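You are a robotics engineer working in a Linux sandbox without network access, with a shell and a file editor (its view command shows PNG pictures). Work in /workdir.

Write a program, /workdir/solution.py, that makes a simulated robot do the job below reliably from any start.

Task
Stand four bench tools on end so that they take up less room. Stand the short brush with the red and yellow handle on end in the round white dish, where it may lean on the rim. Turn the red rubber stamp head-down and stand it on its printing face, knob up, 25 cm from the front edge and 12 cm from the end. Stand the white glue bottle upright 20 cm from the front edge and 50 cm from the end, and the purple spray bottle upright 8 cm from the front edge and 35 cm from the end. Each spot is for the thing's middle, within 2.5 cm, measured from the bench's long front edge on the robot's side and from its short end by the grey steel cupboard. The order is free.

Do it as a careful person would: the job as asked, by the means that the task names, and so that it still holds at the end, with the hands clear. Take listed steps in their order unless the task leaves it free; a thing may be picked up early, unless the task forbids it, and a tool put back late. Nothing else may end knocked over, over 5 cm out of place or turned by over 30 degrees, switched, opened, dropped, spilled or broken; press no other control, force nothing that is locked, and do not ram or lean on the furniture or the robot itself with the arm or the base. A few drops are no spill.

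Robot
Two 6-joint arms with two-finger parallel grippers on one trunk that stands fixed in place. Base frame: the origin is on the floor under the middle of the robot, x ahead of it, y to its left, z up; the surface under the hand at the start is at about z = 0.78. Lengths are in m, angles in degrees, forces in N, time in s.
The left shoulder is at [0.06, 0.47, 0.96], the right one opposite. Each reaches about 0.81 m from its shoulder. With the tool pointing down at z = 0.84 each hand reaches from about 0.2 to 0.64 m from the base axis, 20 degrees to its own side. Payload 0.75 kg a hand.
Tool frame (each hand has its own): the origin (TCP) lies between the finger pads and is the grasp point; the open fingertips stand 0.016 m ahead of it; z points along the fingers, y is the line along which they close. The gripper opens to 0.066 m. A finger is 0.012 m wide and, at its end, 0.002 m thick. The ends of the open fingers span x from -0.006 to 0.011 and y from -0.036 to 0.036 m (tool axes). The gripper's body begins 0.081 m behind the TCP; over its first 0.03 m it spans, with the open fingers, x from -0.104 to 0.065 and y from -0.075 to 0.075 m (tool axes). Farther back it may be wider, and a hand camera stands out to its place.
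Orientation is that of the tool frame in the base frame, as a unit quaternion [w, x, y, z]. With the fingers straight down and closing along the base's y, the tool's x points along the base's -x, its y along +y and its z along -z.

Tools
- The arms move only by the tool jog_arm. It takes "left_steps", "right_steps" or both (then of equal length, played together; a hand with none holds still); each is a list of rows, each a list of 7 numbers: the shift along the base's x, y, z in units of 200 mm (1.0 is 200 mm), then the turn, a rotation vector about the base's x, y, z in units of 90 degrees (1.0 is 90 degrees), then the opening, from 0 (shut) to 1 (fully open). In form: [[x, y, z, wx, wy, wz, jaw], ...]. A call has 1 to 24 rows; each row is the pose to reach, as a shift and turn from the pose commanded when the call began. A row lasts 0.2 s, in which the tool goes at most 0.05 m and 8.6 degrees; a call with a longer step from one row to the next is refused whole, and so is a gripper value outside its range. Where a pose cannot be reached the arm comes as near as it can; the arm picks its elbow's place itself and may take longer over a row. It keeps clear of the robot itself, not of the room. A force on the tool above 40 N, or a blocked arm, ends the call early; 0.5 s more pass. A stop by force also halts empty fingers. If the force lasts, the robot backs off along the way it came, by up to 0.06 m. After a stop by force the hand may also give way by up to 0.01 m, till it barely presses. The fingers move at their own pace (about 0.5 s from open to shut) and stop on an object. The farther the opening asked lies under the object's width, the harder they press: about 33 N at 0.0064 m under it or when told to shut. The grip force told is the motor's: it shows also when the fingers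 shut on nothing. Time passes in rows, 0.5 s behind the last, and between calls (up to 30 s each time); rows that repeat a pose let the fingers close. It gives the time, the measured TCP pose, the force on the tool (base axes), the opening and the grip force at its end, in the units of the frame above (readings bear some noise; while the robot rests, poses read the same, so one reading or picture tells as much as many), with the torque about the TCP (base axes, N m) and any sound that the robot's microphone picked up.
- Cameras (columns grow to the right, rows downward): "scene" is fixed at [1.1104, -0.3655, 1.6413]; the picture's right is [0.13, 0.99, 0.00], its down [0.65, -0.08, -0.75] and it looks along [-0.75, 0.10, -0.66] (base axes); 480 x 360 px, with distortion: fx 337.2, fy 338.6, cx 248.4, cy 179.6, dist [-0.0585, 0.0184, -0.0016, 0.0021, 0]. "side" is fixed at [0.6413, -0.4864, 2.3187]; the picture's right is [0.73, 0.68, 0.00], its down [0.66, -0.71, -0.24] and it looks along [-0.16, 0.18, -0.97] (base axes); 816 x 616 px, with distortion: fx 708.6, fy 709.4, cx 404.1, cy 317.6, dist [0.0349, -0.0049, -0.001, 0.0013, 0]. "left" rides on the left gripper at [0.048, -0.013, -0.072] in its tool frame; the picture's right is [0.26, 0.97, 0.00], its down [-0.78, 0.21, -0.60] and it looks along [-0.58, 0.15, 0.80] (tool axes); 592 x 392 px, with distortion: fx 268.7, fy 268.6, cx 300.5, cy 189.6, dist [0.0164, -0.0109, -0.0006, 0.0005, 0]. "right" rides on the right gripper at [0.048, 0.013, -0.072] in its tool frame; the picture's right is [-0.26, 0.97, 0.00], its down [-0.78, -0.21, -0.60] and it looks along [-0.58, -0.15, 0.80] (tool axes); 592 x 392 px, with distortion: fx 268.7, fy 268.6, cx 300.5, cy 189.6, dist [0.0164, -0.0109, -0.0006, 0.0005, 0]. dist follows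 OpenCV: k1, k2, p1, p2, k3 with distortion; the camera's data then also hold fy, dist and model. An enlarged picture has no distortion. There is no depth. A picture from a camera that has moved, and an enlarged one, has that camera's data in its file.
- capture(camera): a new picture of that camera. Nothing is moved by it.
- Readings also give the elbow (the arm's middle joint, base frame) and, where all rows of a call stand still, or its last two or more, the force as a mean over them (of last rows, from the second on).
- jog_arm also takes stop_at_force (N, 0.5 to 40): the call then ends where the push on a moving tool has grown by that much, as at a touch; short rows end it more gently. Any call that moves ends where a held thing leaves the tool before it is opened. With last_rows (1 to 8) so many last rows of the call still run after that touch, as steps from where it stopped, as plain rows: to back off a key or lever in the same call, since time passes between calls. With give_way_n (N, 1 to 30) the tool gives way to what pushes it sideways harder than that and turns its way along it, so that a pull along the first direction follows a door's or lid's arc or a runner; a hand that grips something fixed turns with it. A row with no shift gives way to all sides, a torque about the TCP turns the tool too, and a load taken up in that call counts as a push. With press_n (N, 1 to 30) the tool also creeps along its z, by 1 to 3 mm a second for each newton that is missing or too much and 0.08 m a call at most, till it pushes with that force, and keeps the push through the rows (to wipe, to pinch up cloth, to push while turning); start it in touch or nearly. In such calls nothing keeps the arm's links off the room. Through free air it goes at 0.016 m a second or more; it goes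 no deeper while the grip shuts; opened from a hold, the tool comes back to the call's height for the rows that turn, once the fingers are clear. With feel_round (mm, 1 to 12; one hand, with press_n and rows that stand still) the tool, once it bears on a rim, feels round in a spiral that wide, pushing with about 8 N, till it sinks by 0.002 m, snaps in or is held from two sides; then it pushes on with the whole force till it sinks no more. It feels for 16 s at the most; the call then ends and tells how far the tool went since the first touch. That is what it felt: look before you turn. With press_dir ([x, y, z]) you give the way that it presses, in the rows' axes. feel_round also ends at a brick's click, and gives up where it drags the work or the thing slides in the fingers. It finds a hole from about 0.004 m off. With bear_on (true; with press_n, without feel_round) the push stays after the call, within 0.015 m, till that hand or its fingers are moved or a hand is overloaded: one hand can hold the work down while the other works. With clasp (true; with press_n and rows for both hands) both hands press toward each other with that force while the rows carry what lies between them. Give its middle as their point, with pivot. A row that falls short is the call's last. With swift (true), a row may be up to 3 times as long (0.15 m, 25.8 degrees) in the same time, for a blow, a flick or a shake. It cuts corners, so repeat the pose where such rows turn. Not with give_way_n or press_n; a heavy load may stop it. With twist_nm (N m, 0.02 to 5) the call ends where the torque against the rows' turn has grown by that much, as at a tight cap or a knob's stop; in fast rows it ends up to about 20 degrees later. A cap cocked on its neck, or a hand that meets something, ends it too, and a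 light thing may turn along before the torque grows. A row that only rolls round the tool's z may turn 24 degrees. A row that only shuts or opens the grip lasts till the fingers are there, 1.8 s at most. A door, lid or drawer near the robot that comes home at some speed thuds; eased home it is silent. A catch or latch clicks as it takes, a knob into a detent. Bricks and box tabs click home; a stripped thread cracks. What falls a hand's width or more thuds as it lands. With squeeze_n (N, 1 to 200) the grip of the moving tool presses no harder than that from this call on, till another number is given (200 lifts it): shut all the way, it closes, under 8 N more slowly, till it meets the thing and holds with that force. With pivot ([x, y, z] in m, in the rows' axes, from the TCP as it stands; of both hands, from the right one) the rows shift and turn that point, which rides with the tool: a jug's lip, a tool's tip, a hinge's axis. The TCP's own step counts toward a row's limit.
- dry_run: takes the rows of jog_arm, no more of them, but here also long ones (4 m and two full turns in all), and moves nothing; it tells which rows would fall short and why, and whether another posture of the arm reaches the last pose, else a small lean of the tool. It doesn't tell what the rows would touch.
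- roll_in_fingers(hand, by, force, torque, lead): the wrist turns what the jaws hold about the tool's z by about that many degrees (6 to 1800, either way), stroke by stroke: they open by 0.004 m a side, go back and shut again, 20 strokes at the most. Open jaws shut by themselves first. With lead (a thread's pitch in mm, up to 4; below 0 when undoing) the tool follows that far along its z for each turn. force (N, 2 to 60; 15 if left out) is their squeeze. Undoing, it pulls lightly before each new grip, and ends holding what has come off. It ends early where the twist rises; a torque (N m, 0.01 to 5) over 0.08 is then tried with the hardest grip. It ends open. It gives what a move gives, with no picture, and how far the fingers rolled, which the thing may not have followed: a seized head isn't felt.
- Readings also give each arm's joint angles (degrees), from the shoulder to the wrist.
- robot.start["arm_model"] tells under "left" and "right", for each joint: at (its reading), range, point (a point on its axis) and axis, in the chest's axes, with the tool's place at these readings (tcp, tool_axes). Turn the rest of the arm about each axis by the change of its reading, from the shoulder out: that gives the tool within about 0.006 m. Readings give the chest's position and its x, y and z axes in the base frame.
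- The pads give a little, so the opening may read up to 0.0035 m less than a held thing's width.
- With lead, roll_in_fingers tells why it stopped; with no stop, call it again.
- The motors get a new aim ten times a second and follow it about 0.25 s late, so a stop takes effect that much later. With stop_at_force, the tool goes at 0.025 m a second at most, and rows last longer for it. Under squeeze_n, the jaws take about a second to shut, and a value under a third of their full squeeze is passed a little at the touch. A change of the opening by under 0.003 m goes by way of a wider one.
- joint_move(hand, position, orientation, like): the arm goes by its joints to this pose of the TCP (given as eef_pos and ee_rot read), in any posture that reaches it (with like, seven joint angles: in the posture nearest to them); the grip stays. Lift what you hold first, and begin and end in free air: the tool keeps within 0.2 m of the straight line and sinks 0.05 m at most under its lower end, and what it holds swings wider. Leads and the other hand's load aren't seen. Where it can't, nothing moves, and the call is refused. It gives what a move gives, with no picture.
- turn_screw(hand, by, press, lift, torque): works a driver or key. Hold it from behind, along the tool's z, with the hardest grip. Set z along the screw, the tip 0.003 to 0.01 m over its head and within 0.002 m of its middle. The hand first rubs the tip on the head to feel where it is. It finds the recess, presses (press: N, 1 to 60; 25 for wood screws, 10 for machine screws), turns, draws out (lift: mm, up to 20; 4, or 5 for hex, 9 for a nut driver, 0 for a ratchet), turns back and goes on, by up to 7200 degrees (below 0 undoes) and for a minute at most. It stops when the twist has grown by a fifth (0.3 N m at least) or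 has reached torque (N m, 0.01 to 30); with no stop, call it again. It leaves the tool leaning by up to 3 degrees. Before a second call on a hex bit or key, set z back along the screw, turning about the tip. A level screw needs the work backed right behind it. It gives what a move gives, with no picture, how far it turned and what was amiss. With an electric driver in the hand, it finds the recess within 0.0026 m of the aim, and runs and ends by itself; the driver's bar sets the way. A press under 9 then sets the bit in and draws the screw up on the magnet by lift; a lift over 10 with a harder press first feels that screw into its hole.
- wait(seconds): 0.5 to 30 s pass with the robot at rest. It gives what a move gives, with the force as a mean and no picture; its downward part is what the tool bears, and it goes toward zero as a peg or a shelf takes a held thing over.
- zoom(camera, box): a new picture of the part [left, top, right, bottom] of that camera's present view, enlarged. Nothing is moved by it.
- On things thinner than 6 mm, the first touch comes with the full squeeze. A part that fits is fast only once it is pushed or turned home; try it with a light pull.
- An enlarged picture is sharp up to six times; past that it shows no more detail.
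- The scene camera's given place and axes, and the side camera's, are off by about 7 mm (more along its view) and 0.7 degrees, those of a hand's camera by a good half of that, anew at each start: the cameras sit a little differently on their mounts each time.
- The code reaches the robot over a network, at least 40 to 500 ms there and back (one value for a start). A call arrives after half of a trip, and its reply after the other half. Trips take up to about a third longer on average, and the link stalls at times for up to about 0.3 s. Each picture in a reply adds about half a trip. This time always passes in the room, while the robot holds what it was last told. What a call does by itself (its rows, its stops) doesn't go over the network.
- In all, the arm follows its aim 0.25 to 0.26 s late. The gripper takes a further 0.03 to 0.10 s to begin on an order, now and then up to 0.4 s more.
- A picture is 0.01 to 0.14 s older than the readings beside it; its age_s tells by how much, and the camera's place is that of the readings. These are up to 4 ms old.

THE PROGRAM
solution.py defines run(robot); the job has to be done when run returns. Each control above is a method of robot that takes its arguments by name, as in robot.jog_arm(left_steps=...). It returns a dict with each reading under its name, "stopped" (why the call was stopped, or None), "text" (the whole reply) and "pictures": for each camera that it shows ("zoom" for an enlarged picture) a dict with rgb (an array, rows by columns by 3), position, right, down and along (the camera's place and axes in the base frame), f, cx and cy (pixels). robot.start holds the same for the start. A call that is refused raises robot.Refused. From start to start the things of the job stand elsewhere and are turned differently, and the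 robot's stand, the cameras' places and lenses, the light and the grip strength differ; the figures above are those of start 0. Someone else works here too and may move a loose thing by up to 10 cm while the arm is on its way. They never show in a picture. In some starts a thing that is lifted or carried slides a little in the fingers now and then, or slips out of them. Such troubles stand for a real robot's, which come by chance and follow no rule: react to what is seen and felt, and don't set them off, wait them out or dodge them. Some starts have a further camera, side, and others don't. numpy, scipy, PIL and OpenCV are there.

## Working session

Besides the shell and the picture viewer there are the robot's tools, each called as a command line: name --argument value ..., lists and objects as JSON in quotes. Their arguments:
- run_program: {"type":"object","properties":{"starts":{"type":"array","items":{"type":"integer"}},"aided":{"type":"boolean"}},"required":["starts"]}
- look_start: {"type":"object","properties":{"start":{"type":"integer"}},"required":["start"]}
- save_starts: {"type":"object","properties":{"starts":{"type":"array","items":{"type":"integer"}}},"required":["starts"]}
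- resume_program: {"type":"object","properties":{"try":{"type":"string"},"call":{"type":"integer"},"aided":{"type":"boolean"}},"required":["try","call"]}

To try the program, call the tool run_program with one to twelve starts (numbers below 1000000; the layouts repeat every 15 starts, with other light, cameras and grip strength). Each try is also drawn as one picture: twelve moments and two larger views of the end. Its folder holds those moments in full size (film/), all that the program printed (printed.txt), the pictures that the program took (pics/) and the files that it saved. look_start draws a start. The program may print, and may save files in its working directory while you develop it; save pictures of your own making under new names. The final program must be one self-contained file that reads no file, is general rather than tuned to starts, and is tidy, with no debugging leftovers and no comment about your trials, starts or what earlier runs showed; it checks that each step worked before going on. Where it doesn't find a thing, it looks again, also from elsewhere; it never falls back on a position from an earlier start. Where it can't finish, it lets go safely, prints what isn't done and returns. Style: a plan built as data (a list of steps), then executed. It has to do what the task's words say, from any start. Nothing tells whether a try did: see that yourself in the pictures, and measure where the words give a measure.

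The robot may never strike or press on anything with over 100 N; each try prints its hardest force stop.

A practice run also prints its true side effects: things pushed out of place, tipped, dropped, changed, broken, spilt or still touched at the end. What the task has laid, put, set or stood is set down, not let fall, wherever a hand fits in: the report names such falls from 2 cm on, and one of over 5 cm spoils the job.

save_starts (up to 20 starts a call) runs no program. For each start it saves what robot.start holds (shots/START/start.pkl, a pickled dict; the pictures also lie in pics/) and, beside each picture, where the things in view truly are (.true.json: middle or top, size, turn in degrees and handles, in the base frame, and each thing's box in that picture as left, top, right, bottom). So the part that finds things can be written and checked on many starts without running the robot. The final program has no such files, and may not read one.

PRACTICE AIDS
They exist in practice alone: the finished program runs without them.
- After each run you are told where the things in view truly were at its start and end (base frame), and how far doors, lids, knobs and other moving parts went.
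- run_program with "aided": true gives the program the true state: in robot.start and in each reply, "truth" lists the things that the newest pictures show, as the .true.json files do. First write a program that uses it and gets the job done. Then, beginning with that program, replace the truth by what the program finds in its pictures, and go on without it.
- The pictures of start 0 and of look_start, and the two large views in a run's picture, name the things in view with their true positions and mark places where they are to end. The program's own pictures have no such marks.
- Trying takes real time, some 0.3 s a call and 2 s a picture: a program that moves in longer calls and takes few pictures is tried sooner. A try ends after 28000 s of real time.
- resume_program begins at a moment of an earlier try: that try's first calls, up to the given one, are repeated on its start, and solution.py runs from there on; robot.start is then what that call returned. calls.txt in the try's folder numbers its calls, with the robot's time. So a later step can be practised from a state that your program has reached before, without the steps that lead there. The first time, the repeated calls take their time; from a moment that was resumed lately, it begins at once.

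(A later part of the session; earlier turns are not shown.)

```bash
cd /workdir; cat src/20_view.py src/30_arm.py src/40_motion.py
```

```text
# ----------------------------------------------------------------------------------- pictures

class View:
    """One picture with the lens and the pose of its camera."""

    def __init__(self, camera, picture):
        self.camera, self.rgb = camera, picture["rgb"]
        axes = np.array([picture["right"], picture["down"], picture["along"]]).T
        self.pose = frame(Rotation.from_matrix(axes).as_matrix(), picture["position"])
        self.focal = np.array([picture["f"], picture.get("fy", picture["f"])])
        self.centre = np.array([picture["cx"], picture["cy"]])
        self.dist = np.array(picture.get("dist", np.zeros(5)), float)
        self.size = np.array(self.rgb.shape[1::-1])
        self.tint = bench_tint(self.rgb)
        self.colours = name_colours(self.rgb, self.tint)

    def project(self, points):
        """Pixels and depths of points."""
        local = (points - self.pose[:3, 3].astype(points.dtype)) @ self.pose[:3, :3].astype(points.dtype)
        depth = local[..., 2]
        ahead = np.maximum(depth, 1e-3)
        x, y = np.clip(local[..., 0] / ahead, -1.8, 1.8), np.clip(local[..., 1] / ahead, -1.8, 1.8)
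        if self.dist.any():
            k1, k2, p1, p2, k3 = self.dist.tolist()
            r = x * x + y * y
            gain = 1 + r * (k1 + r * (k2 + r * k3))
            x, y = (x * gain + 2 * p1 * x * y + p2 * (r + 2 * x * x),
                    y * gain + p1 * (r + 2 * y * y) + 2 * p2 * x * y)
        pixels = np.stack([x, y], -1) * self.focal.astype(points.dtype) + self.centre.astype(points.dtype)
        return np.where(depth[..., None] > 0.01, pixels, -1000), depth

    def sample(self, image, points):
        """The image's values at a two-dimensional array of points, 0 outside the picture."""
        pixels = self.project(points)[0].astype(np.float32)
        return cv2.remap(image, pixels, None, cv2.INTER_LINEAR)

    def colours_at(self, pixels):
        return pick(self.colours, pixels)

    @cached_property
    def voxel_pixels(self):
        return np.rint(self.project(VOXELS)[0]).astype(np.int16)


def pick(image, pixels):
    """The image's values at these pixels, 0 outside it."""
    column, row = np.moveaxis(np.rint(pixels).astype(np.int32), -1, 0)
    inside = (column >= 0) & (column < image.shape[1]) & (row >= 0) & (row < image.shape[0])
    return image[row * inside, column * inside] * inside


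AREA = np.array([[0.1, -0.6], [0.8, 0.55]])     # the part of the base's xy plane that is mapped
MM = 0.001
BENCH_TINT = np.array([0.23, 0.18, 5.0])
FLOOR_PLAN = np.stack(np.broadcast_arrays(
    np.arange(*AREA[:, 0], MM)[:, None], np.arange(*AREA[:, 1], MM), TOP), -1).astype(np.float32)
CELL = 0.005
VOXELS = np.stack(np.meshgrid(np.arange(*AREA[:, 0], CELL), np.arange(*AREA[:, 1], CELL),
                              TOP + np.arange(CELL / 2, 0.235, CELL), indexing="ij"), -1).astype(np.float32)

# Colours are bits, so that they can be combined. Their limits are tints relative to the bench's.
BENCH, RED, YELLOW, ORANGE, PURPLE, WHITE, DARK, OTHER = (1 << k for k in range(8))
COLOUR_LIMITS = {
    DARK: ((-0.5, -0.42, -9), (0.2, 0.2, -0.55)),
    WHITE: ((-0.5, -0.42, -0.55), (-0.12, 0.05, 9)),
    BENCH: ((-0.12, -0.1, -0.75), (0.2, 0.25, 0.4)),
    OTHER: ((-0.12, -0.1, -0.75), (-0.055, 0.02, -0.2)),
    RED: ((0.35, -0.35, -9), (9, 0.45, 9)),
    YELLOW: ((-0.25, 0.3, -9), (0.15, 9, 9)),
    ORANGE: ((0.15, 0.45, -9), (0.6, 9, 9)),
    PURPLE: ((-0.3, -9, -9), (0.6, -0.42, 9)),
}


def tints(rgb):
    """Red over green, green over blue and brightness, all as logarithms."""
    r, g, b = np.moveaxis(np.log(rgb.astype(np.float32) + 4), -1, 0)
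    return np.stack([r - g, g - b, (r + g + b) / 3], -1)


def bench_tint(rgb):
    """The colour in which a picture shows the bench top."""
    tint = tints(rgb[::2, ::2])
    salmon = ((tint > (0.12, 0.02, 4.2)) & (tint < (0.55, 0.4, 6))).all(-1)
    return np.median(tint[salmon], axis=0) if salmon.sum() > 200 else BENCH_TINT


def name_colours(rgb, bench):
    tint = tints(cv2.GaussianBlur(rgb, (0, 0), 0.7)) - bench.astype(np.float32)
    colours = np.full(rgb.shape[:2], OTHER, np.uint8)
    for colour, (low, high) in COLOUR_LIMITS.items():
        colours[cv2.inRange(tint, low, high) > 0] = colour
    return colours


def bare_bench(image, tint):
    """Where an image shows the bench top, its specks included."""
    off = tints(cv2.GaussianBlur(image, (0, 0), 1)) - tint
    bare = (abs(off[..., 0]) < 0.14) & (abs(off[..., 1]) < 0.11) & (off[..., 2] > -0.6)
    bare = cv2.morphologyEx(bare.astype(np.uint8), cv2.MORPH_OPEN, np.ones((3, 3), np.uint8))
    holes = ndimage.label(bare == 0)[0]
    return (bare > 0) | (np.bincount(holes.ravel())[holes] < 250)


def shrunk(mask, pixels):
    return cv2.erode(mask.astype(np.uint8), np.ones((2 * pixels + 1,) * 2, np.uint8)) > 0


@dataclass
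class Specks:
    """Light and dark specks of the bench top as one picture shows them."""
    rays: np.ndarray            # directions in the camera's axes
    signs: np.ndarray           # 1 for light, -1 for dark
    spread: np.ndarray          # how far each may be off on the bench

    def on_bench(self, camera):
        rays = self.rays @ camera[:3, :3].T
        return camera[:2, 3] + rays[:, :2] * (TOP - camera[2, 3]) / np.minimum(rays[:, 2:], -0.05)

    def marks(self, camera):
        return np.c_[self.on_bench(camera), self.signs]

    def __getitem__(self, chosen):
        return Specks(self.rays[chosen], self.signs[chosen], self.spread[chosen])

    def joined(self, other, camera):
        """With the further specks of another picture from the same place."""
        new = other[cKDTree(self.marks(camera)).query(other.marks(camera))[0] > 0.003]
        return Specks(*(np.concatenate(pair) for pair in zip(vars(self).values(), vars(new).values())))


def find_specks(view):
    plan = view.sample(view.rgb, FLOOR_PLAN)
    bare = shrunk(bare_bench(plan, view.tint), 3)
    weight = bare.astype(np.float32)
    light = np.log(plan[..., 1:].mean(-1, dtype=np.float32) + 4) * weight
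    fine, coarse = (cv2.GaussianBlur(light, (0, 0), s) / (cv2.GaussianBlur(weight, (0, 0), s) + 1e-4)
                    for s in (2, 6))
    inner = np.pad(shrunk(bare, 4)[1:-1, 1:-1], 1)
    points, signs = [], []
    for sign in (1, -1):
        u = sign * (fine - coarse)
        i, j = np.nonzero((u == cv2.dilate(u, np.ones((7, 7), np.uint8))) & (u > 0.025) & inner)
        gx, gy = (u[i + 1, j] - u[i - 1, j]) / 2, (u[i, j + 1] - u[i, j - 1]) / 2
        xx, yy = u[i + 1, j] + u[i - 1, j] - 2 * u[i, j], u[i, j + 1] + u[i, j - 1] - 2 * u[i, j]
        xy = (u[i + 1, j + 1] + u[i - 1, j - 1] - u[i + 1, j - 1] - u[i - 1, j + 1]) / 4
        det = xx * yy - xy * xy
        round_ = det > 0.16 * (xx + yy) ** 2
        peak = np.c_[xy * gy - yy * gx, xy * gx - xx * gy, 0 * det][round_] / det[round_, None]
        points.append(FLOOR_PLAN[i, j][round_] + peak * MM)
        signs.append(np.full(len(peak), sign))
    rays = (np.vstack(points) - view.pose[:3, 3]) @ view.pose[:3, :3]
    pixel = rays[:, 2] ** 2 / view.focal[0] / (view.pose[2, 3] - TOP)
    specks = Specks(rays / np.linalg.norm(rays, axis=1, keepdims=True), np.concatenate(signs),
                    0.0003 + 0.2 * pixel)
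    return specks[pixel < 0.0045]


@dataclass
class Match:
    pose: np.ndarray            # of the camera
    information: np.ndarray     # what the specks alone tell of that pose, 6x6
    specks: np.ndarray          # indices of the matched specks
    marks: np.ndarray           # indices of their landmarks


def match_specks(specks, marks, guess, covariance, least):
    """The camera pose near the guess that lays the most specks on the landmarks, or None."""
    if min(len(specks.rays), len(marks)) < least:
        return None

    def on_bench(six):
        return specks.on_bench(nudged(guess, six))

    cell, tree, prior = 0.004, cKDTree(marks), inverse(covariance)
    draws = np.random.default_rng(0).multivariate_normal(np.zeros(6), covariance, 300)
    draws[0] = 0
    wander = np.median([np.linalg.norm(on_bench(d) - on_bench(draws[0]), axis=1) for d in draws[:30]])
    cells = int(min(4 * wander, 0.09) / cell) + 2
    alike = specks.signs[:, None] == marks[:, 2]
    votes = []
    for six in draws[:300 if wander > 0.008 else 30]:
        gaps = (marks[None, :, :2] - on_bench(six)[:, None])[alike] / cell + cells
        gaps = gaps[((gaps > 0) & (gaps < 2 * cells)).all(1)].astype(int)
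        tally = np.bincount(gaps @ (2 * cells, 1), minlength=4 * cells ** 2).reshape(2 * cells, -1)
        tally = tally[1:, 1:] + tally[:-1, 1:] + tally[1:, :-1] + tally[:-1, :-1]
        peak = np.array(np.unravel_index(tally.argmax(), tally.shape))
        votes.append((tally.max(), six + np.r_[(peak + 1 - cells) * cell, 0, 0, 0, 0]))
    best = None
    for _, six in sorted(votes, key=lambda vote: -vote[0])[:8]:
        for tolerance in (0.007, 0.005, 0.004, 0.003, 0.002, 0.002, 0.002):
            points = on_bench(six)
            gaps, nearest = tree.query(np.c_[points, specks.signs])
            hit = gaps < tolerance
            slope = (jacobian(on_bench, six) / specks.spread[:, None, None])[hit]
            miss = ((marks[nearest, :2] - points) / specks.spread[:, None])[hit]
            weight = 1 / (1 + (miss ** 2).sum(1) / (2 + tolerance / MM))
            information = np.einsum("n,nia,nib->ab", weight, slope, slope)
            six = six + np.linalg.solve(information + prior,
                                        np.einsum("n,nia,ni->a", weight, slope, miss) - prior @ six)
        if hit.sum() >= least and six @ prior @ six < 60:
            best = Match(nudged(guess, six), information, np.nonzero(hit)[0], nearest[hit])
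            least = hit.sum() + 1
    return best


# --------------------------------------------------------------------------------------- arms

UPPER_ARM, FOREARM, HAND = (0.0596, 0, 0.3), (0, 0, 0.3), (0, 0, 0.1997)
# The wrist stays bent one way, clear of its straight pose, and all joints clear of their stops.
JOINT_LOW = np.array([-60, -60, 24, -168, 14, -168]) * DEG
JOINT_HIGH = np.array([120, 66, 165, 168, 120, 168]) * DEG
PARK = np.array([-20, -30, 90, 0, 100, 0]) * DEG
OPENING = 0.066

# The errors of an arm, as one vector, and how large they are expected to be.
OFFSET, SAG, BASE, MOUNT, PLAY = (slice(k, k + 6) for k in range(0, 30, 6))
ERROR_SPREAD = np.r_[[3 * DEG] * 6, [3 * DEG] * 6, [0.003] * 3, [0.15 * DEG] * 3,
                     [0.003] * 3, [0.4 * DEG] * 3, [0.15 * DEG] * 6]


class Linkage:
    """The kinematics of one arm, and the errors by which the true arm differs from its readings."""

    def __init__(self, start, side):
        model = start["arm_model"][side]
        self.shoulder = shift(np.add(start["chest position"], model["point"][1]))
        self.up = Z * np.sign(model["axis"][0][2])
        tool = frame(Rotation.from_matrix(np.transpose(model["tool_axes"])).as_matrix(), start[side + "_eef_pos"])
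        self.mount = inverse(tool) @ View(side, start["pictures"][side]).pose
        self.errors = np.zeros(len(ERROR_SPREAD))
        self.covariance = np.diag(ERROR_SPREAD ** 2)

    def links(self, q):
        """The frames that the six joints carry; the last is the tool's."""
        frames, pose = [], self.shoulder
        for k, (reach, axis) in enumerate([((0, 0, 0), self.up), ((0, 0, 0), Y), (UPPER_ARM, Y),
                                           (FOREARM, self.up), ((0, 0, 0), Y), (HAND, self.up)]):
            pose = pose @ shift(reach) @ turn(axis, q[..., k])
            frames.append(pose)
        return frames

    def nominal(self, q):
        return self.links(q)[-1]

    def nominal_joints(self, tool):
        """The joint angles of a tool pose; NaN where it is out of reach."""
        wrist = (inverse(self.shoulder) @ tool @ shift(np.negative(HAND)))[..., :3, 3]
        upper, fore = np.linalg.norm(UPPER_ARM), FOREARM[2]
        crook = np.arctan2(UPPER_ARM[0], UPPER_ARM[2])
        cosine = ((wrist ** 2).sum(-1) - upper ** 2 - fore ** 2) / (2 * upper * fore)
        bend = np.arccos(np.where(abs(cosine) < 1, cosine, np.nan))
        swing = np.arctan2(wrist[..., 1], wrist[..., 0])
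        lean = (np.arctan2(np.hypot(wrist[..., 0], wrist[..., 1]), wrist[..., 2])
                - np.arctan2(fore * np.sin(bend), upper + fore * np.cos(bend)) - crook)
        rest = turn(Y, -(lean + bend + crook)) @ turn(Z, -swing) @ tool
        sign = self.up[2]
        return np.stack([sign * swing, lean, bend + crook,
                         sign * np.arctan2(rest[..., 1, 2], rest[..., 0, 2]),
                         np.arccos(np.clip(rest[..., 2, 2], -1, 1)),
                         sign * np.arctan2(rest[..., 2, 1], -rest[..., 2, 0])], -1)

    def readings(self, view):
        """The joint angles at which a picture of the hand's camera was taken."""
        return self.nominal_joints(view.pose @ inverse(self.mount))

    def levers(self, q):
        """The lever by which the hand's weight pulls at each joint."""
        links = self.links(q)
        middle = placed(links[-1], np.array([[-0.015, 0, -0.12]]))[..., 0, :]
        axes = (self.up, Y, Y, self.up, Y, self.up)
        return np.stack([np.cross(middle - link[..., :3, 3], link[..., :3, :3] @ axis)[..., 2]
                         for link, axis in zip(links, axes)], -1)

    def _bias(self, q, errors):
        return errors[OFFSET] + errors[PLAY] + errors[SAG] * self.levers(q)

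    def _base(self, errors):
        return self.shoulder @ twist(errors[BASE]) @ inverse(self.shoulder)

    def tool(self, q, errors=None):
        """The true tool pose at these readings."""
        errors = self.errors if errors is None else errors
        return self._base(errors) @ self.nominal(q + self._bias(q, errors))

    def camera(self, q, errors=None):
        errors = self.errors if errors is None else errors
        return self.tool(q, errors) @ self.mount @ twist(errors[MOUNT])

    def joints(self, tool):
        """The readings at which the tool truly has this pose; NaN where it cannot."""
        true = self.nominal_joints(inverse(self._base(self.errors)) @ tool)
        q = true - self._bias(true - self.errors[OFFSET], self.errors)
        allowed = ((q > JOINT_LOW) & (q < JOINT_HIGH)).all(-1, keepdims=True)
        return np.where(allowed, q, np.nan)

    def forget_play(self, share):
        """The play in the joints changes as they move."""
        keep = np.ones(len(self.errors))
        keep[PLAY] = np.sqrt(1 - share)
        self.errors *= keep
        self.covariance = self.covariance * np.outer(keep, keep) + np.diag((1 - keep ** 2) * ERROR_SPREAD ** 2)

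    def expect_camera(self, q):
        """The hand camera's pose, and how it depends on the errors."""
        pose = self.camera(q)
        return pose, jacobian(lambda e: difference(self.camera(q, e), pose), self.errors)

    def learn(self, q, match):
        """Takes in a measured pose of the hand camera."""
        pose, slope = self.expect_camera(q)
        expected = slope @ self.covariance @ slope.T
        gain = self.covariance @ slope.T @ inverse(expected)
        self.errors += gain @ difference(match.pose, pose)
        self.covariance -= gain @ (expected - inverse(inverse(expected) + match.information)) @ gain.T



# The joints are soft: each trails its aim by its friction, and droops under the hand's weight.
FRICTION = np.array([0.2, 0.95, 0.4, 0.3, 0.3, 0.2]) * DEG
DROOP = np.array([0, 3, 0.3, 5, 4.5, 0]) * DEG


def friction(step):
    """By which the aims must lead for the joints to make this step."""
    return FRICTION * np.clip(step / (0.05 * DEG), -1, 1)


class Arm(Linkage):
    """One arm: what it reads, what it was last told, and the ways to move it."""

    def __init__(self, robot, side):
        super().__init__(robot.start, side)
        self.robot, self.side, self.jaw = robot, side, 1.0
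        self.hold = None                # the tool's pose in the frame of the thing it last took
        self.read(robot.start)
        self.lead = np.zeros(6)         # by which the aims must lead further, as under a load
        self.aim = self.aim_for(self.q)

    def read(self, reply):
        rotation = Rotation.from_quat(np.roll(reply[self.side + "_ee_rot"], -1)).as_matrix()
        self.q = self.nominal_joints(frame(rotation, reply[self.side + "_eef_pos"]))
        self.force = np.array(reply[self.side + "_ft_force"])
        self.width = reply[self.side + "_grip_width"]

    @property
    def pose(self):
        return self.tool(self.q)

    @property
    def holding(self):
        return self.jaw == 0 and self.width > 0.005

    def aim_for(self, q):
        return q + self.lead - DROOP * self.levers(q)

    def send(self, aims):
        """Plays joint aims, one a row."""
        for first in range(0, len(aims), 18):
            part = np.array(aims[first:first + 18])
            steps = difference(self.nominal(part), self.nominal(self.aim)) / np.repeat([0.2, 90 * DEG], 3)
            rows = [step + [self.jaw] for step in steps.tolist()]
            try:
                reply = self.robot.jog_arm(**{self.side + "_steps": rows})
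            except self.robot.Refused as refusal:
                raise Trouble(f"a move was refused: {refusal}") from refusal
            self.read(reply)
            self.aim = self.q if reply["stopped"] else part[-1]
            if reply["stopped"]:
                raise Trouble(reply["stopped"])

    def glide(self, path, pace=1.0):
        """Takes the joints gently through a path of readings."""
        path = np.vstack([self.q, path])
        push = friction(np.diff(path, axis=0))
        corners = np.stack([self.aim_for(path[:-1]) + push, self.aim_for(path[1:]) + push], 1).reshape(-1, 6)
        fine = np.vstack([np.linspace(a, b, int(abs(b - a).max() / DEG) + 2)
                          for a, b in zip([self.aim, *corners], corners)])
        poses = self.nominal(fine)
        distance, angle = apart(poses[1:], poses[:-1])
        rows = np.r_[0, np.cumsum(np.maximum(distance / 0.045, angle / (8 * DEG)))] / pace
        eased = rows[-1] * np.sin(np.linspace(0, np.pi / 2, int(rows[-1] * np.pi / 2) + 2)[1:]) ** 2
        self.forget_play(min(abs(np.diff(path, axis=0)).sum() / (60 * DEG), 1))
        self.send(np.stack([np.interp([*eased, rows[-1]], rows, joint) for joint in fine.T], -1))
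        lag = self.aim - self.aim_for(self.q)
        slid = (abs(self.q - path[0]) > 0.15 * DEG) & (abs(push[-1]) == FRICTION)
        self.lead += np.where(slid, lag - push[-1], lag - np.clip(lag, -FRICTION, FRICTION))

    def line(self, start, end):
        """The readings along a straight way of the tool."""
        distance, angle = apart(end, start)
        return self.joints(between(start, end, int(max(distance / 0.015, angle / (4 * DEG))) + 2))

    def slide(self, pose, pace=0.4):
        """Moves the tool straight to a pose."""
        path = self.line(self.pose, pose)[1:]
        if np.isnan(path).any():
            raise Trouble("the pose is out of reach")
        self.glide(path, pace)

    def settle(self, pose, tries=3):
        """Brings the tool to a pose as exactly as it goes."""
        for _ in range(tries):
            distance, angle = apart(self.pose, pose)
            if distance < 0.0012 and angle < 0.6 * DEG:
                break
            self.slide(pose)

    def lower(self, depth):
        """Goes down by this much at most, till it bears on something, and eases off; says whether it did."""
        start, q, least = self.pose, self.q, np.inf
        for sunk in np.arange(0.003, depth + 0.003, 0.003):
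            before, q = q, self.joints(shift(-sunk * Z) @ start)
            if np.isnan(q).any():
                break
            self.send([self.aim_for(q) + friction(q - before)] * 2)
            lag, least = sunk - (start[2, 3] - self.pose[2, 3]), min(least, self.force[2])
            if lag > 0.007 or (lag > 0.003 and self.force[2] - least > 6):
                self.send([self.aim_for(self.q)] * 2)
                return True
        return False

    def set_jaw(self, opening):
        self.jaw = min(opening / OPENING, 1.0)
        self.send([self.aim] * 3)
```

```bash
cd /workdir; cat src/60_shapes.py src/70_room.py
```

```text
# ------------------------------------------------------------------------------------- shapes

class Piece:
    """A convex part of a thing, spanned by level rings: (z, half length, half width[, x]) in mm."""

    def __init__(self, colours, *rings, y=0, square=2):
        angles = np.arange(24) * 15 * DEG
        outline = np.c_[np.cos(angles), np.sin(angles), 0 * angles]
        outline = np.sign(outline) * abs(outline) ** (2 / square)
        self.colours = colours
        self.corners = MM * np.vstack([outline * (length, width, 0) + (sum(x), y, z) for z, length, width, *x in rings])
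        self.middle = self.corners.mean(0)
        self.faces = ConvexHull(self.corners).equations

    def holds(self, points, margin=0.0):
        return (points @ self.faces[:, :3].T + self.faces[:, 3] <= margin).all(-1)


@dataclass
class Grip:
    """A way to hold a thing."""
    tool: np.ndarray            # in the thing's frame
    width: float
    cost: float

    @property
    def opening(self):
        return min(self.width + 0.022, OPENING)


def grips(point, width, rounds, tilts, best_tilt=0, short=0, cost=0):
    """Grips on a point (mm) from these directions round the thing's axis, and tilted this far off it."""
    return [Grip(shift(np.multiply(point, MM)) @ turn(Z, round_ * DEG) @ turn(Y, (180 + tilt) * DEG)
                 @ shift(-short * MM * Z), width * MM, cost + ((abs(tilt) - best_tilt) / 30) ** 2)
            for round_ in rounds for tilt in {*tilts, *np.negative(tilts)}]


class Shape:
    """A kind of thing. Standing as it should, it has its foot at the origin and its z axis up."""

    def __init__(self, name, pieces, downs, grips=()):
        self.name, self.pieces, self.grips = name, pieces, grips
        self.corners = np.vstack([piece.corners for piece in pieces])
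        self.palette = np.array([0] + [piece.colours for piece in pieces], np.uint8)
        self.height = self.corners[:, 2].max()
        self.middle = (self.corners.min(0) + self.corners.max(0)) / 2
        self.rests = [self.resting(down) for down in downs]
        self.probes = [(piece.colours, (0.75 * piece.corners + 0.25 * piece.middle)[::5])
                       for piece in pieces if not piece.colours & BENCH]

    def resting(self, down):
        """Its pose on the bench, over the base's origin, with this direction of its own downward."""
        pose = frame(Rotation.align_vectors([-Z], [down])[0].as_matrix()) @ shift(-self.middle)
        return shift((TOP - placed(pose, self.corners)[:, 2].min()) * Z) @ pose

    def settled(self, pose):
        """The pose at rest on the bench that is nearest to this one."""
        rest = max(self.rests, key=lambda rest: rest[2, :3] @ pose[2, :3])
        rotation = pose[:3, :3] @ rest[:3, :3].T
        yaw = np.arctan2(rotation[1, 0] - rotation[0, 1], rotation[0, 0] + rotation[1, 1])
        return shift(self.centre(pose) * (1, 1, 0)) @ turn(Z, yaw) @ rest

    def centre(self, pose):
        return pose[..., :3, :3] @ self.middle + pose[..., :3, 3]


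NEUTRAL = WHITE | DARK | OTHER
SHADED_WHITE = NEUTRAL | BENCH      # low white walls take on the colour of the bench
BRUSH = Shape("brush", [
    Piece(YELLOW, (3, 17, 5), (8, 20, 5), (46, 20, 5), (56, 17, 5), y=-5, square=5),
    Piece(YELLOW | ORANGE | DARK | OTHER, (0, 17, 5), (46, 17, 5), y=5, square=6),
    Piece(RED, (56, 16.5, 5), (82, 12.5, 5), y=-5, square=4),
    Piece(RED, (82, 12.5, 5), (108, 14, 5), (116, 13.5, 5), y=-5, square=4),
    Piece(YELLOW, (116, 13.5, 5), (127, 11, 5), (132, 6, 4), y=-5, square=4),
], downs=[-Z, -Y, Y + 0.1 * Z, X + 0.06 * Z, -X + 0.06 * Z],
    grips=[grip for z, width, cost in ((96, 27, 0), (84, 25, 1), (110, 28, 1), (40, 40, 2))
           for grip in grips((0, -5, z), width, (90, 270), range(45, 116, 10), best_tilt=75, short=10, cost=cost)]
    + grips((0, -5, 96), 10, (0, 180), range(45, 116, 10), best_tilt=75, cost=2))
STAMP = Shape("stamp", [
    Piece(RED, (0, 29, 14), (3, 29, 14), square=12),
    Piece(NEUTRAL | RED, (3, 30, 15), (29, 30, 15), square=12),
    Piece(RED, (29, 10, 10), (47, 9, 9)),
    Piece(RED, (47, 9, 9), (53, 13.5, 13.5), (60, 15.5, 15.5), (67, 13, 13), (72, 5, 5)),
], downs=[-Z, Y, -Y, X + 0.45 * Z],
    grips=grips((0, 0, 60), 28, range(0, 360, 90), range(0, 131, 10), best_tilt=70, short=2))
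GLUE = Shape("glue bottle", [
    Piece(SHADED_WHITE | PURPLE, (0, 31, 19), (5, 33, 21), (88, 33, 21), square=2.5),
    Piece(WHITE, (88, 32.5, 20.5), (98, 31.5, 20), (130, 11, 11), square=2.2),
    Piece(PURPLE, (132, 14.3, 14.3), (148, 14.3, 14.3), (151, 8, 8)),
    Piece(PURPLE, (151, 6.5, 6.5), (175, 3.5, 3.5)),
], downs=[-Z, Y, -Y],
    grips=grips((0, 0, 140), 29, range(0, 360, 30), range(0, 91, 15), short=4))
SPRAY = Shape("spray bottle", [
    Piece(PURPLE | NEUTRAL | ORANGE, (0, 39, 23), (5, 41, 25), (80, 41, 25), square=2.2),
    Piece(PURPLE, (80, 40, 24), (95, 35, 21.5), (138, 12.5, 12.5)),
    Piece(PURPLE, (138, 12.5, 12.5), (163, 12.5, 12.5)),
    Piece(ORANGE, (163, 16, 16), (182, 16, 16)),
    Piece(ORANGE | NEUTRAL, (182, 10.5, 10.5), (197, 10.5, 10.5)),
    Piece(WHITE, (197, 41.5, 12.5, -2.5), (220, 35, 12.5, -8), (225, 31, 10, -11), square=8),
    Piece(WHITE, (182, 3, 11, 39), (197, 9, 12.5, 30), square=8),
    Piece(ORANGE | YELLOW, (206, 6.5, 7.5, -51), (222, 6.5, 7.5, -51), square=8),
    Piece(ORANGE, (156, 3, 5, -43), (197, 5, 5, -38), square=8),
], downs=[-Z, Y + 0.05 * Z, -Y + 0.05 * Z],
    grips=grips((0, 0, 172), 31, (0, 180), (0, 10, 20), short=6)
    + grips((0, 0, 145), 25, (90, 270), range(50, 91, 10), best_tilt=70, short=2, cost=12))
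DISH = Shape("dish", [
    Piece(SHADED_WHITE, (0, 40, 40), (40, 43.5, 43.5)),
    Piece(WHITE, (40, 44.5, 44.5), (46, 44, 44)),
], downs=[-Z])
DISH_FLOOR, DISH_RADIUS = 0.008, 0.036


def draw(shape, pose, view):
    """A picture of which piece should show where (0 for none), and the pieces' outlines in space."""
    canvas, outlines = np.zeros(view.colours.shape, np.uint8), {}
    ranges = np.linalg.norm(placed(pose, np.array([piece.middle for piece in shape.pieces])) - view.pose[:3, 3], axis=1)
    for k in np.argsort(-ranges):
        corners = shape.pieces[k].corners
        pixels, depth = view.project(placed(pose, corners))
        if depth.min() > 0.015:
            hull = cv2.convexHull(pixels.astype(np.float32), returnPoints=False)[:, 0]
            cv2.fillConvexPoly(canvas, np.rint(pixels[hull] * 16).astype(np.int32), int(k) + 1, shift=4)
            outlines[k + 1] = corners[hull]
    return canvas, outlines


def find_edges(shape, pose, view, reach):
    """Seeks the outlines of the pieces in a picture, up to reach from where the pose has them.

    Returns points of the shape, the directions in space in which their edges were sought, and
    how far along these they were found (NaN for nowhere).
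    """
    canvas, outlines = draw(shape, pose, view)
    palette = shape.palette
    points, ahead, owners = [np.zeros((0, 3))], [np.zeros((0, 3))], [np.zeros(0, int)]
    for owner, ring in outlines.items():
        if palette[owner] & BENCH:
            continue
        ring = np.vstack([ring, ring[:1]])
        along = np.r_[0, np.cumsum(np.linalg.norm(np.diff(ring, axis=0), axis=1))]
        marks = np.arange(0, along[-1] - 0.0005, 0.004)
        for points_, lead in ((points, 0), (ahead, 0.0005)):
            points_.append(np.stack([np.interp(marks + lead, along, part) for part in ring.T], -1))
        owners.append(np.full(len(marks), owner))
    points, owners = np.vstack(points), np.concatenate(owners)
    pixels, depth = view.project(placed(pose, points))
    tangent = view.project(placed(pose, np.vstack(ahead)))[0] - pixels
    normal = tangent[:, ::-1] * (1, -1) / (np.linalg.norm(tangent, axis=1, keepdims=True) + 1e-9)
    own = palette[owners]
    shows = ((pick(canvas, pixels - 1.5 * normal) == owners) & (pick(canvas, pixels + 1.5 * normal) != owners)
             & (palette[pick(canvas, pixels + 1.5 * normal)] & own == 0))
    # No edge is expected where the picture ends, where a dark hand is in front, or where dark meets dark.
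    shows &= view.colours_at(pixels - 1.5 * normal) & (own | ~np.uint8(DARK)) > 0
    shows &= view.colours_at(pixels + 0.004 * normal * view.focal / depth[:, None]) & own != DARK
    points, pixels, depth, normal, own = (a[shows] for a in (points, pixels, depth, normal, own))

    step, window = 0.0005, 5
    offsets = np.arange(-reach / step - window, reach / step + window + 1) * step
    colours = view.colours_at(pixels[:, None] + (normal * view.focal / depth[:, None])[:, None] * offsets[:, None])
    inside = np.cumsum((colours & own[:, None]) > 0, axis=1)
    outside = np.cumsum((colours & ~own[:, None]) > 0, axis=1)
    contrast = (inside[:, window:-window] - inside[:, :-2 * window]
                + outside[:, 2 * window:] - outside[:, window:-window]) / (2 * window)
    offsets = offsets[window:-window] + step / 2
    best = (contrast - 0.08 * abs(offsets) / reach).argmax(1)
    gaps = np.where(contrast[np.arange(len(best)), best] > 0.85, offsets[best], np.nan)
    rays = (placed(pose, points) - view.pose[:3, 3]) @ view.pose[:3, :3] / depth[:, None]
    across = np.c_[normal, -(normal * rays[:, :2]).sum(1)] @ view.pose[:3, :3].T
    return points, across, gaps


@dataclass
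class Sighting:
    pose: np.ndarray
    edges: int                  # points of the outlines that lie on edges in the pictures
    share: float                # of the points that should
    bare: float                 # share of the thing's area in which the bench shows instead

    @property
    def sure(self):
        return self.edges > 25 and self.merit > 0.35

    @property
    def merit(self):
        return self.share - 2 * self.bare

    @property
    def evidence(self):
        return self.edges * max(self.merit, 0)


# How a thing may be off from a guess: on the bench, propped up in some way, and in the tool's axes.
RESTING = np.array([0.02, 0.02, 0.0003, 0.3 * DEG, 0.3 * DEG, 20 * DEG])
PROPPED = np.array([0.01, 0.01, 0.003, 10 * DEG, 10 * DEG, 15 * DEG])
FIXED = np.array([0.002, 0.002, 0.001, DEG, DEG, DEG])
HELD = np.array([0.006, 0.002, 0.006, 5 * DEG, 12 * DEG, 5 * DEG])


def fit(shape, guess, views, spread=RESTING, hinge=None):
    """The pose near the guess at which the shape's outlines lie best on the pictures' edges.

    The thing may have shifted along, and turned about, the axes of the hinge frame by about the spread.
    """
    hinge = shift(shape.centre(guess)) if hinge is None else hinge
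    pivot = (inverse(guess) @ hinge)[:3, 3]
    basis = np.kron(np.eye(2), hinge[:3, :3]) * spread
    x, pose = np.zeros(6), guess
    for reach in (0.012, 0.008, 0.005, 0.003, 0.003):
        slopes, gaps = [], []
        for view in views:
            points, across, gap = find_edges(shape, pose, view, reach)
            arms = (points - pivot) @ pose[:3, :3].T
            slopes.append(np.c_[across, np.cross(arms, across)] @ basis)
            gaps.append(gap)
        slope, gaps = np.vstack(slopes), np.concatenate(gaps)
        found, change = np.isfinite(gaps), np.zeros(6)
        slope, gap = slope[found], gaps[found]
        for _ in range(4):
            weight = 1 / (1 + ((gap - slope @ change) / (reach / 2)) ** 2) ** 2 / 0.004 ** 2
            change = np.linalg.solve(slope.T * weight @ slope + np.eye(6), slope.T * weight @ gap - x)
        x += change
        pose = nudged(guess @ shift(pivot), basis @ x) @ shift(-pivot)
    edges = int((abs(gap - slope @ change) < 0.002).sum())
    distinct = (shape.palette > 0) & (shape.palette & BENCH == 0)
    shown = np.concatenate([view.colours[distinct[draw(shape, pose, view)[0]]] for view in views])
    return Sighting(pose, edges, edges / max(len(gaps), 1), np.mean(np.r_[shown[shown > 0] == BENCH, True]))


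def cells(points):
    return np.rint((points - VOXELS[0, 0, 0]) / CELL).astype(int)


def colour_support(shape, views):
    """For each colour of the shape, how well the pictures agree that it fills each voxel; BENCH counts bare views."""
    voxels = np.stack([view.colours_at(view.voxel_pixels) for view in views])
    support = {BENCH: (voxels == BENCH).sum(0, dtype=np.float32)}
    for colours in {piece.colours for piece in shape.pieces if not piece.colours & BENCH}:
        support[colours] = ((voxels & colours) > 0).sum(0, dtype=np.float32) - 3 * support[BENCH]
    return support


def resting_guesses(shape, support, allowed):
    """The poses on the bench, likeliest first, at which the pictures show the shape's colours."""
    pad, (rows, columns), found = 28, allowed.shape, []
    layers = {colours: np.pad(votes, ((pad, pad), (pad, pad), (0, 0))).transpose(2, 0, 1).copy()
              for colours, votes in support.items()}
    for rest in shape.rests:
        best, best_yaw = np.full(allowed.shape, -np.inf), np.zeros(allowed.shape)
        for yaw in np.arange(0, 360, 15) * DEG:
            pose, score = turn(Z, yaw) @ rest, np.zeros(allowed.shape, np.float32)
            outline = placed(pose, shape.corners)
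            outline = outline[ConvexHull(outline[:, :2]).vertices] * (1, 1, 0)
            around = outline * (1 + 0.012 / np.linalg.norm(outline, axis=1, keepdims=True))
            for colours, points in [(colours, placed(pose, points)) for colours, points in shape.probes] + [(BENCH, around)]:
                spots = np.rint((points - (0, 0, TOP + CELL / 2)) / CELL).astype(int) + (pad, pad, 0)
                votes = sum(layers[colours][max(k, 0), i:i + rows, j:j + columns] for i, j, k in spots)
                score += np.log1p(4 * np.maximum(votes, 0) / len(spots))
            best_yaw[score > best], best = yaw, np.maximum(best, score)
        peaks = (best == ndimage.maximum_filter(best, 7)) & allowed & (best > 0)
        found += [(best[i, j], shift(VOXELS[i, j, 0] * (1, 1, 0)) @ turn(Z, best_yaw[i, j]) @ rest)
                  for i, j in zip(*np.nonzero(peaks))]
    return [pose for _, pose in sorted(found, key=lambda entry: -entry[0])]


def propped_guesses(shape, support, allowed):
    """Poses in any attitude at which the pictures show the shape's colours; found by trial and refinement."""
    def scores(poses):
        total = 0
        for colours, points in shape.probes:
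            spots = np.clip(cells(placed(poses, points)), 0, np.array(VOXELS.shape[:3]) - 1)
            total += np.log1p(4 * np.maximum(support[colours][tuple(np.moveaxis(spots, -1, 0))].mean(-1), 0))
        return total

    random = np.random.default_rng(0)
    colours, points = next(probe for probe in shape.probes if not probe[0] & NEUTRAL)
    votes = ndimage.gaussian_filter(support[colours], 1) * allowed[..., None]
    peaks = np.nonzero((votes == ndimage.maximum_filter(votes, 7)) & (votes > 0))
    anchor = shift(-points.mean(0))
    for peak in VOXELS[peaks][np.argsort(-votes[peaks])[:4]]:
        poses = frame(Rotation.random(3000, random).as_matrix(), peak + random.normal(0, 0.005, (3000, 3)))
        for spread in (1, 0.7, 0.5, 0.3, 0.2):
            best = np.repeat(poses[np.argsort(-scores(poses @ anchor))[:20]], 50, axis=0)
            poses = nudged(best, random.normal(0, spread * np.repeat([0.006, 12 * DEG], 3), (len(best), 6)))
        best = poses[scores(poses @ anchor).argmax()] @ anchor
        yield from best @ turn(Z, np.arange(0, 360, 45) * DEG)


def favoured(plain, others):
    """The plain sighting, unless one of the others fits the pictures clearly better; None if neither is sure."""
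    return max((sighting for sighting in (plain, *others) if sighting and sighting.sure), default=None,
               key=lambda sighting: sighting.evidence * (1.3 if sighting is plain else 1))


def search(shape, views, allowed):
    """Finds a thing that rests on the bench or is propped up on something; None if the pictures do not show it."""
    support = colour_support(shape, views)
    sighting = favoured(None, (fit(shape, pose, views) for pose in resting_guesses(shape, support, allowed)[:5]))
    if shape.grips and not (sighting and sighting.merit > 0.5):
        sighting = favoured(sighting, (fit(shape, pose, views, PROPPED) for pose in propped_guesses(shape, support, allowed)))
    return sighting


# --------------------------------------------------------------------------------------- room

STAND_FRONT, STAND_TOP = 0.175, 0.835   # the robot's own stand
BLUR = 0.003                            # by which outlines come out too wide
CUPBOARD = 0.38                         # how far behind the bench's front edge the cupboard may begin


def plain_bench(view):
    """The pixels that show nothing but the bench top, clean and plain."""
    off = tints(cv2.GaussianBlur(view.rgb, (0, 0), 1.5)) - view.tint.astype(np.float32)
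    plain = (cv2.inRange(off, (-0.05, -0.045, -0.45), (0.12, 0.06, 0.3)) > 0) & (view.colours == BENCH)
    gaps = ndimage.label(~plain)[0]
    return shrunk(plain | (np.bincount(gaps.ravel())[gaps] < 60), 2)


def filled(shape, pose):
    """The voxels that a thing takes up."""
    taken = np.zeros(VOXELS.shape[:3], bool)
    ends = cells(placed(pose, shape.corners))
    box = tuple(slice(max(low, 0), max(high + 1, 0)) for low, high in zip(ends.min(0), ends.max(0)))
    points = placed(inverse(pose), VOXELS[box])
    taken[box] = np.any([piece.holds(points, CELL / 3) for piece in shape.pieces], axis=0)
    return taken


def uncovered(view, things, views):
    """The pixels in which none of these things shows, nor the fingers, which are dark in all of a hand's views."""
    covered = np.zeros(view.colours.shape, bool)
    if view.camera in SIDES:
        covered = np.all([other.colours & (DARK | OTHER) for other in views if other.camera == view.camera], axis=0)
    for shape, pose in things.items():
        covered |= draw(shape, pose, view)[0] > 0
    return shrunk(~covered, 4)


class Room:
    """The bench, and the space that whatever else stands on it may take up."""

    def __init__(self, bench, views, things):
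        self.bench = bench
        self.free = np.zeros(VOXELS.shape[:3], bool)
        self.votes = np.zeros(VOXELS.shape[:3], np.int8)    # for and against something being there
        for view in views:
            eye = view.pose[:3, 3].astype(np.float32)
            behind = eye + (VOXELS - eye) * (eye[2] - TOP) / np.maximum(eye[2] - VOXELS[..., 2:], MM)
            colours = pick(view.colours * uncovered(view, things, views), view.voxel_pixels)
            colours *= self.inward(behind) > 0.01
            self.votes += (colours > BENCH).astype(np.int8) - (colours == BENCH)
            self.free |= pick(plain_bench(view), view.voxel_pixels)
        for shape, pose in things.items():
            self.free[ndimage.binary_dilation(filled(shape, pose).any(2), iterations=2)] = True
        self.depths = ndimage.distance_transform_edt(self.clutter()) * CELL
        self.feet = VOXELS[:, :, 1][ndimage.binary_erosion((self.depths[..., 1] > 0) & (self.votes[..., 1] > 3))]

    def disturbed(self, views):
        """Whether the pictures show bare bench where clutter stood."""
        return any(pick(plain_bench(view), view.project(self.feet)[0]).sum() > 20 for view in views)

    def inward(self, points):
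        """How far points lie within the bench's front edge and end."""
        offsets = points - self.bench[:3, 3]
        return np.minimum(offsets @ self.bench[:3, 0], -offsets @ self.bench[:3, 1])

    def clutter(self):
        """The voxels that are taken, or may be, by what stands on the bench."""
        feet = ~self.free[..., :3].all(2) & (self.inward(VOXELS[:, :, 0]) > 0.025)
        near = ndimage.distance_transform_edt(~ndimage.binary_opening(feet, np.ones((2, 2)))) * CELL < 0.022
        solid = ndimage.binary_opening(~self.free & (self.votes > 1), np.ones((2, 2, 1)))
        begun = np.logical_or.accumulate(solid & (VOXELS[..., 2] < TOP + 0.08), axis=2)
        ended = np.logical_or.accumulate(begun & (self.free | (self.votes < 0)), axis=2)
        patches = ndimage.label(near & begun.any(2), np.ones((3, 3)))[0]
        grounded = ~ended & ((patches > 0) & (np.bincount(patches.ravel())[patches] > 15))[..., None]
        # What is tall may jut out over its foot, wherever nothing was seen through.
        unseen = ndimage.binary_opening(~self.free & (self.votes >= 0), np.ones((3, 3, 3)))
        unseen &= ndimage.binary_dilation(grounded.any(2))[..., None] & (VOXELS[..., 2] > TOP + 0.13)
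        return grounded | ndimage.binary_dilation(grounded & unseen, np.ones((3, 3, 1)), iterations=14, mask=unseen)


class Space:
    """Tells how far points are from the clutter, the given things and the furniture."""

    def __init__(self, room, things, shave=0.0):
        """The clutter is mapped on the large side; shave takes that much off it all round."""
        taken = np.zeros(VOXELS.shape[:3], bool)
        for shape, pose in things.items():
            taken |= filled(shape, pose)
        clutter, things = (ndimage.distance_transform_edt(~solid) * CELL - CELL / 2
                           for solid in (room.depths > shave, taken))
        self.bench, self.field = room.bench, np.minimum(clutter + BLUR * (clutter > 0), things)

    def gaps(self, points):
        spots = (points - VOXELS[0, 0, 0]) / CELL
        inside = np.clip(spots, 0, np.array(self.field.shape) - 1)
        gaps = np.hypot(ndimage.map_coordinates(self.field, np.moveaxis(inside, -1, 0), order=1) + CELL / 2,
                        np.linalg.norm(spots - inside, axis=-1) * CELL) - CELL / 2
        on_bench = (points - self.bench[:3, 3]) @ self.bench[:3, :3]
        stand = np.maximum(points[..., 0] - STAND_FRONT, points[..., 2] - STAND_TOP)
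        cupboard = np.maximum(CUPBOARD - on_bench[..., 0], -on_bench[..., 1])
        return np.minimum.reduce([gaps, stand, cupboard])
```

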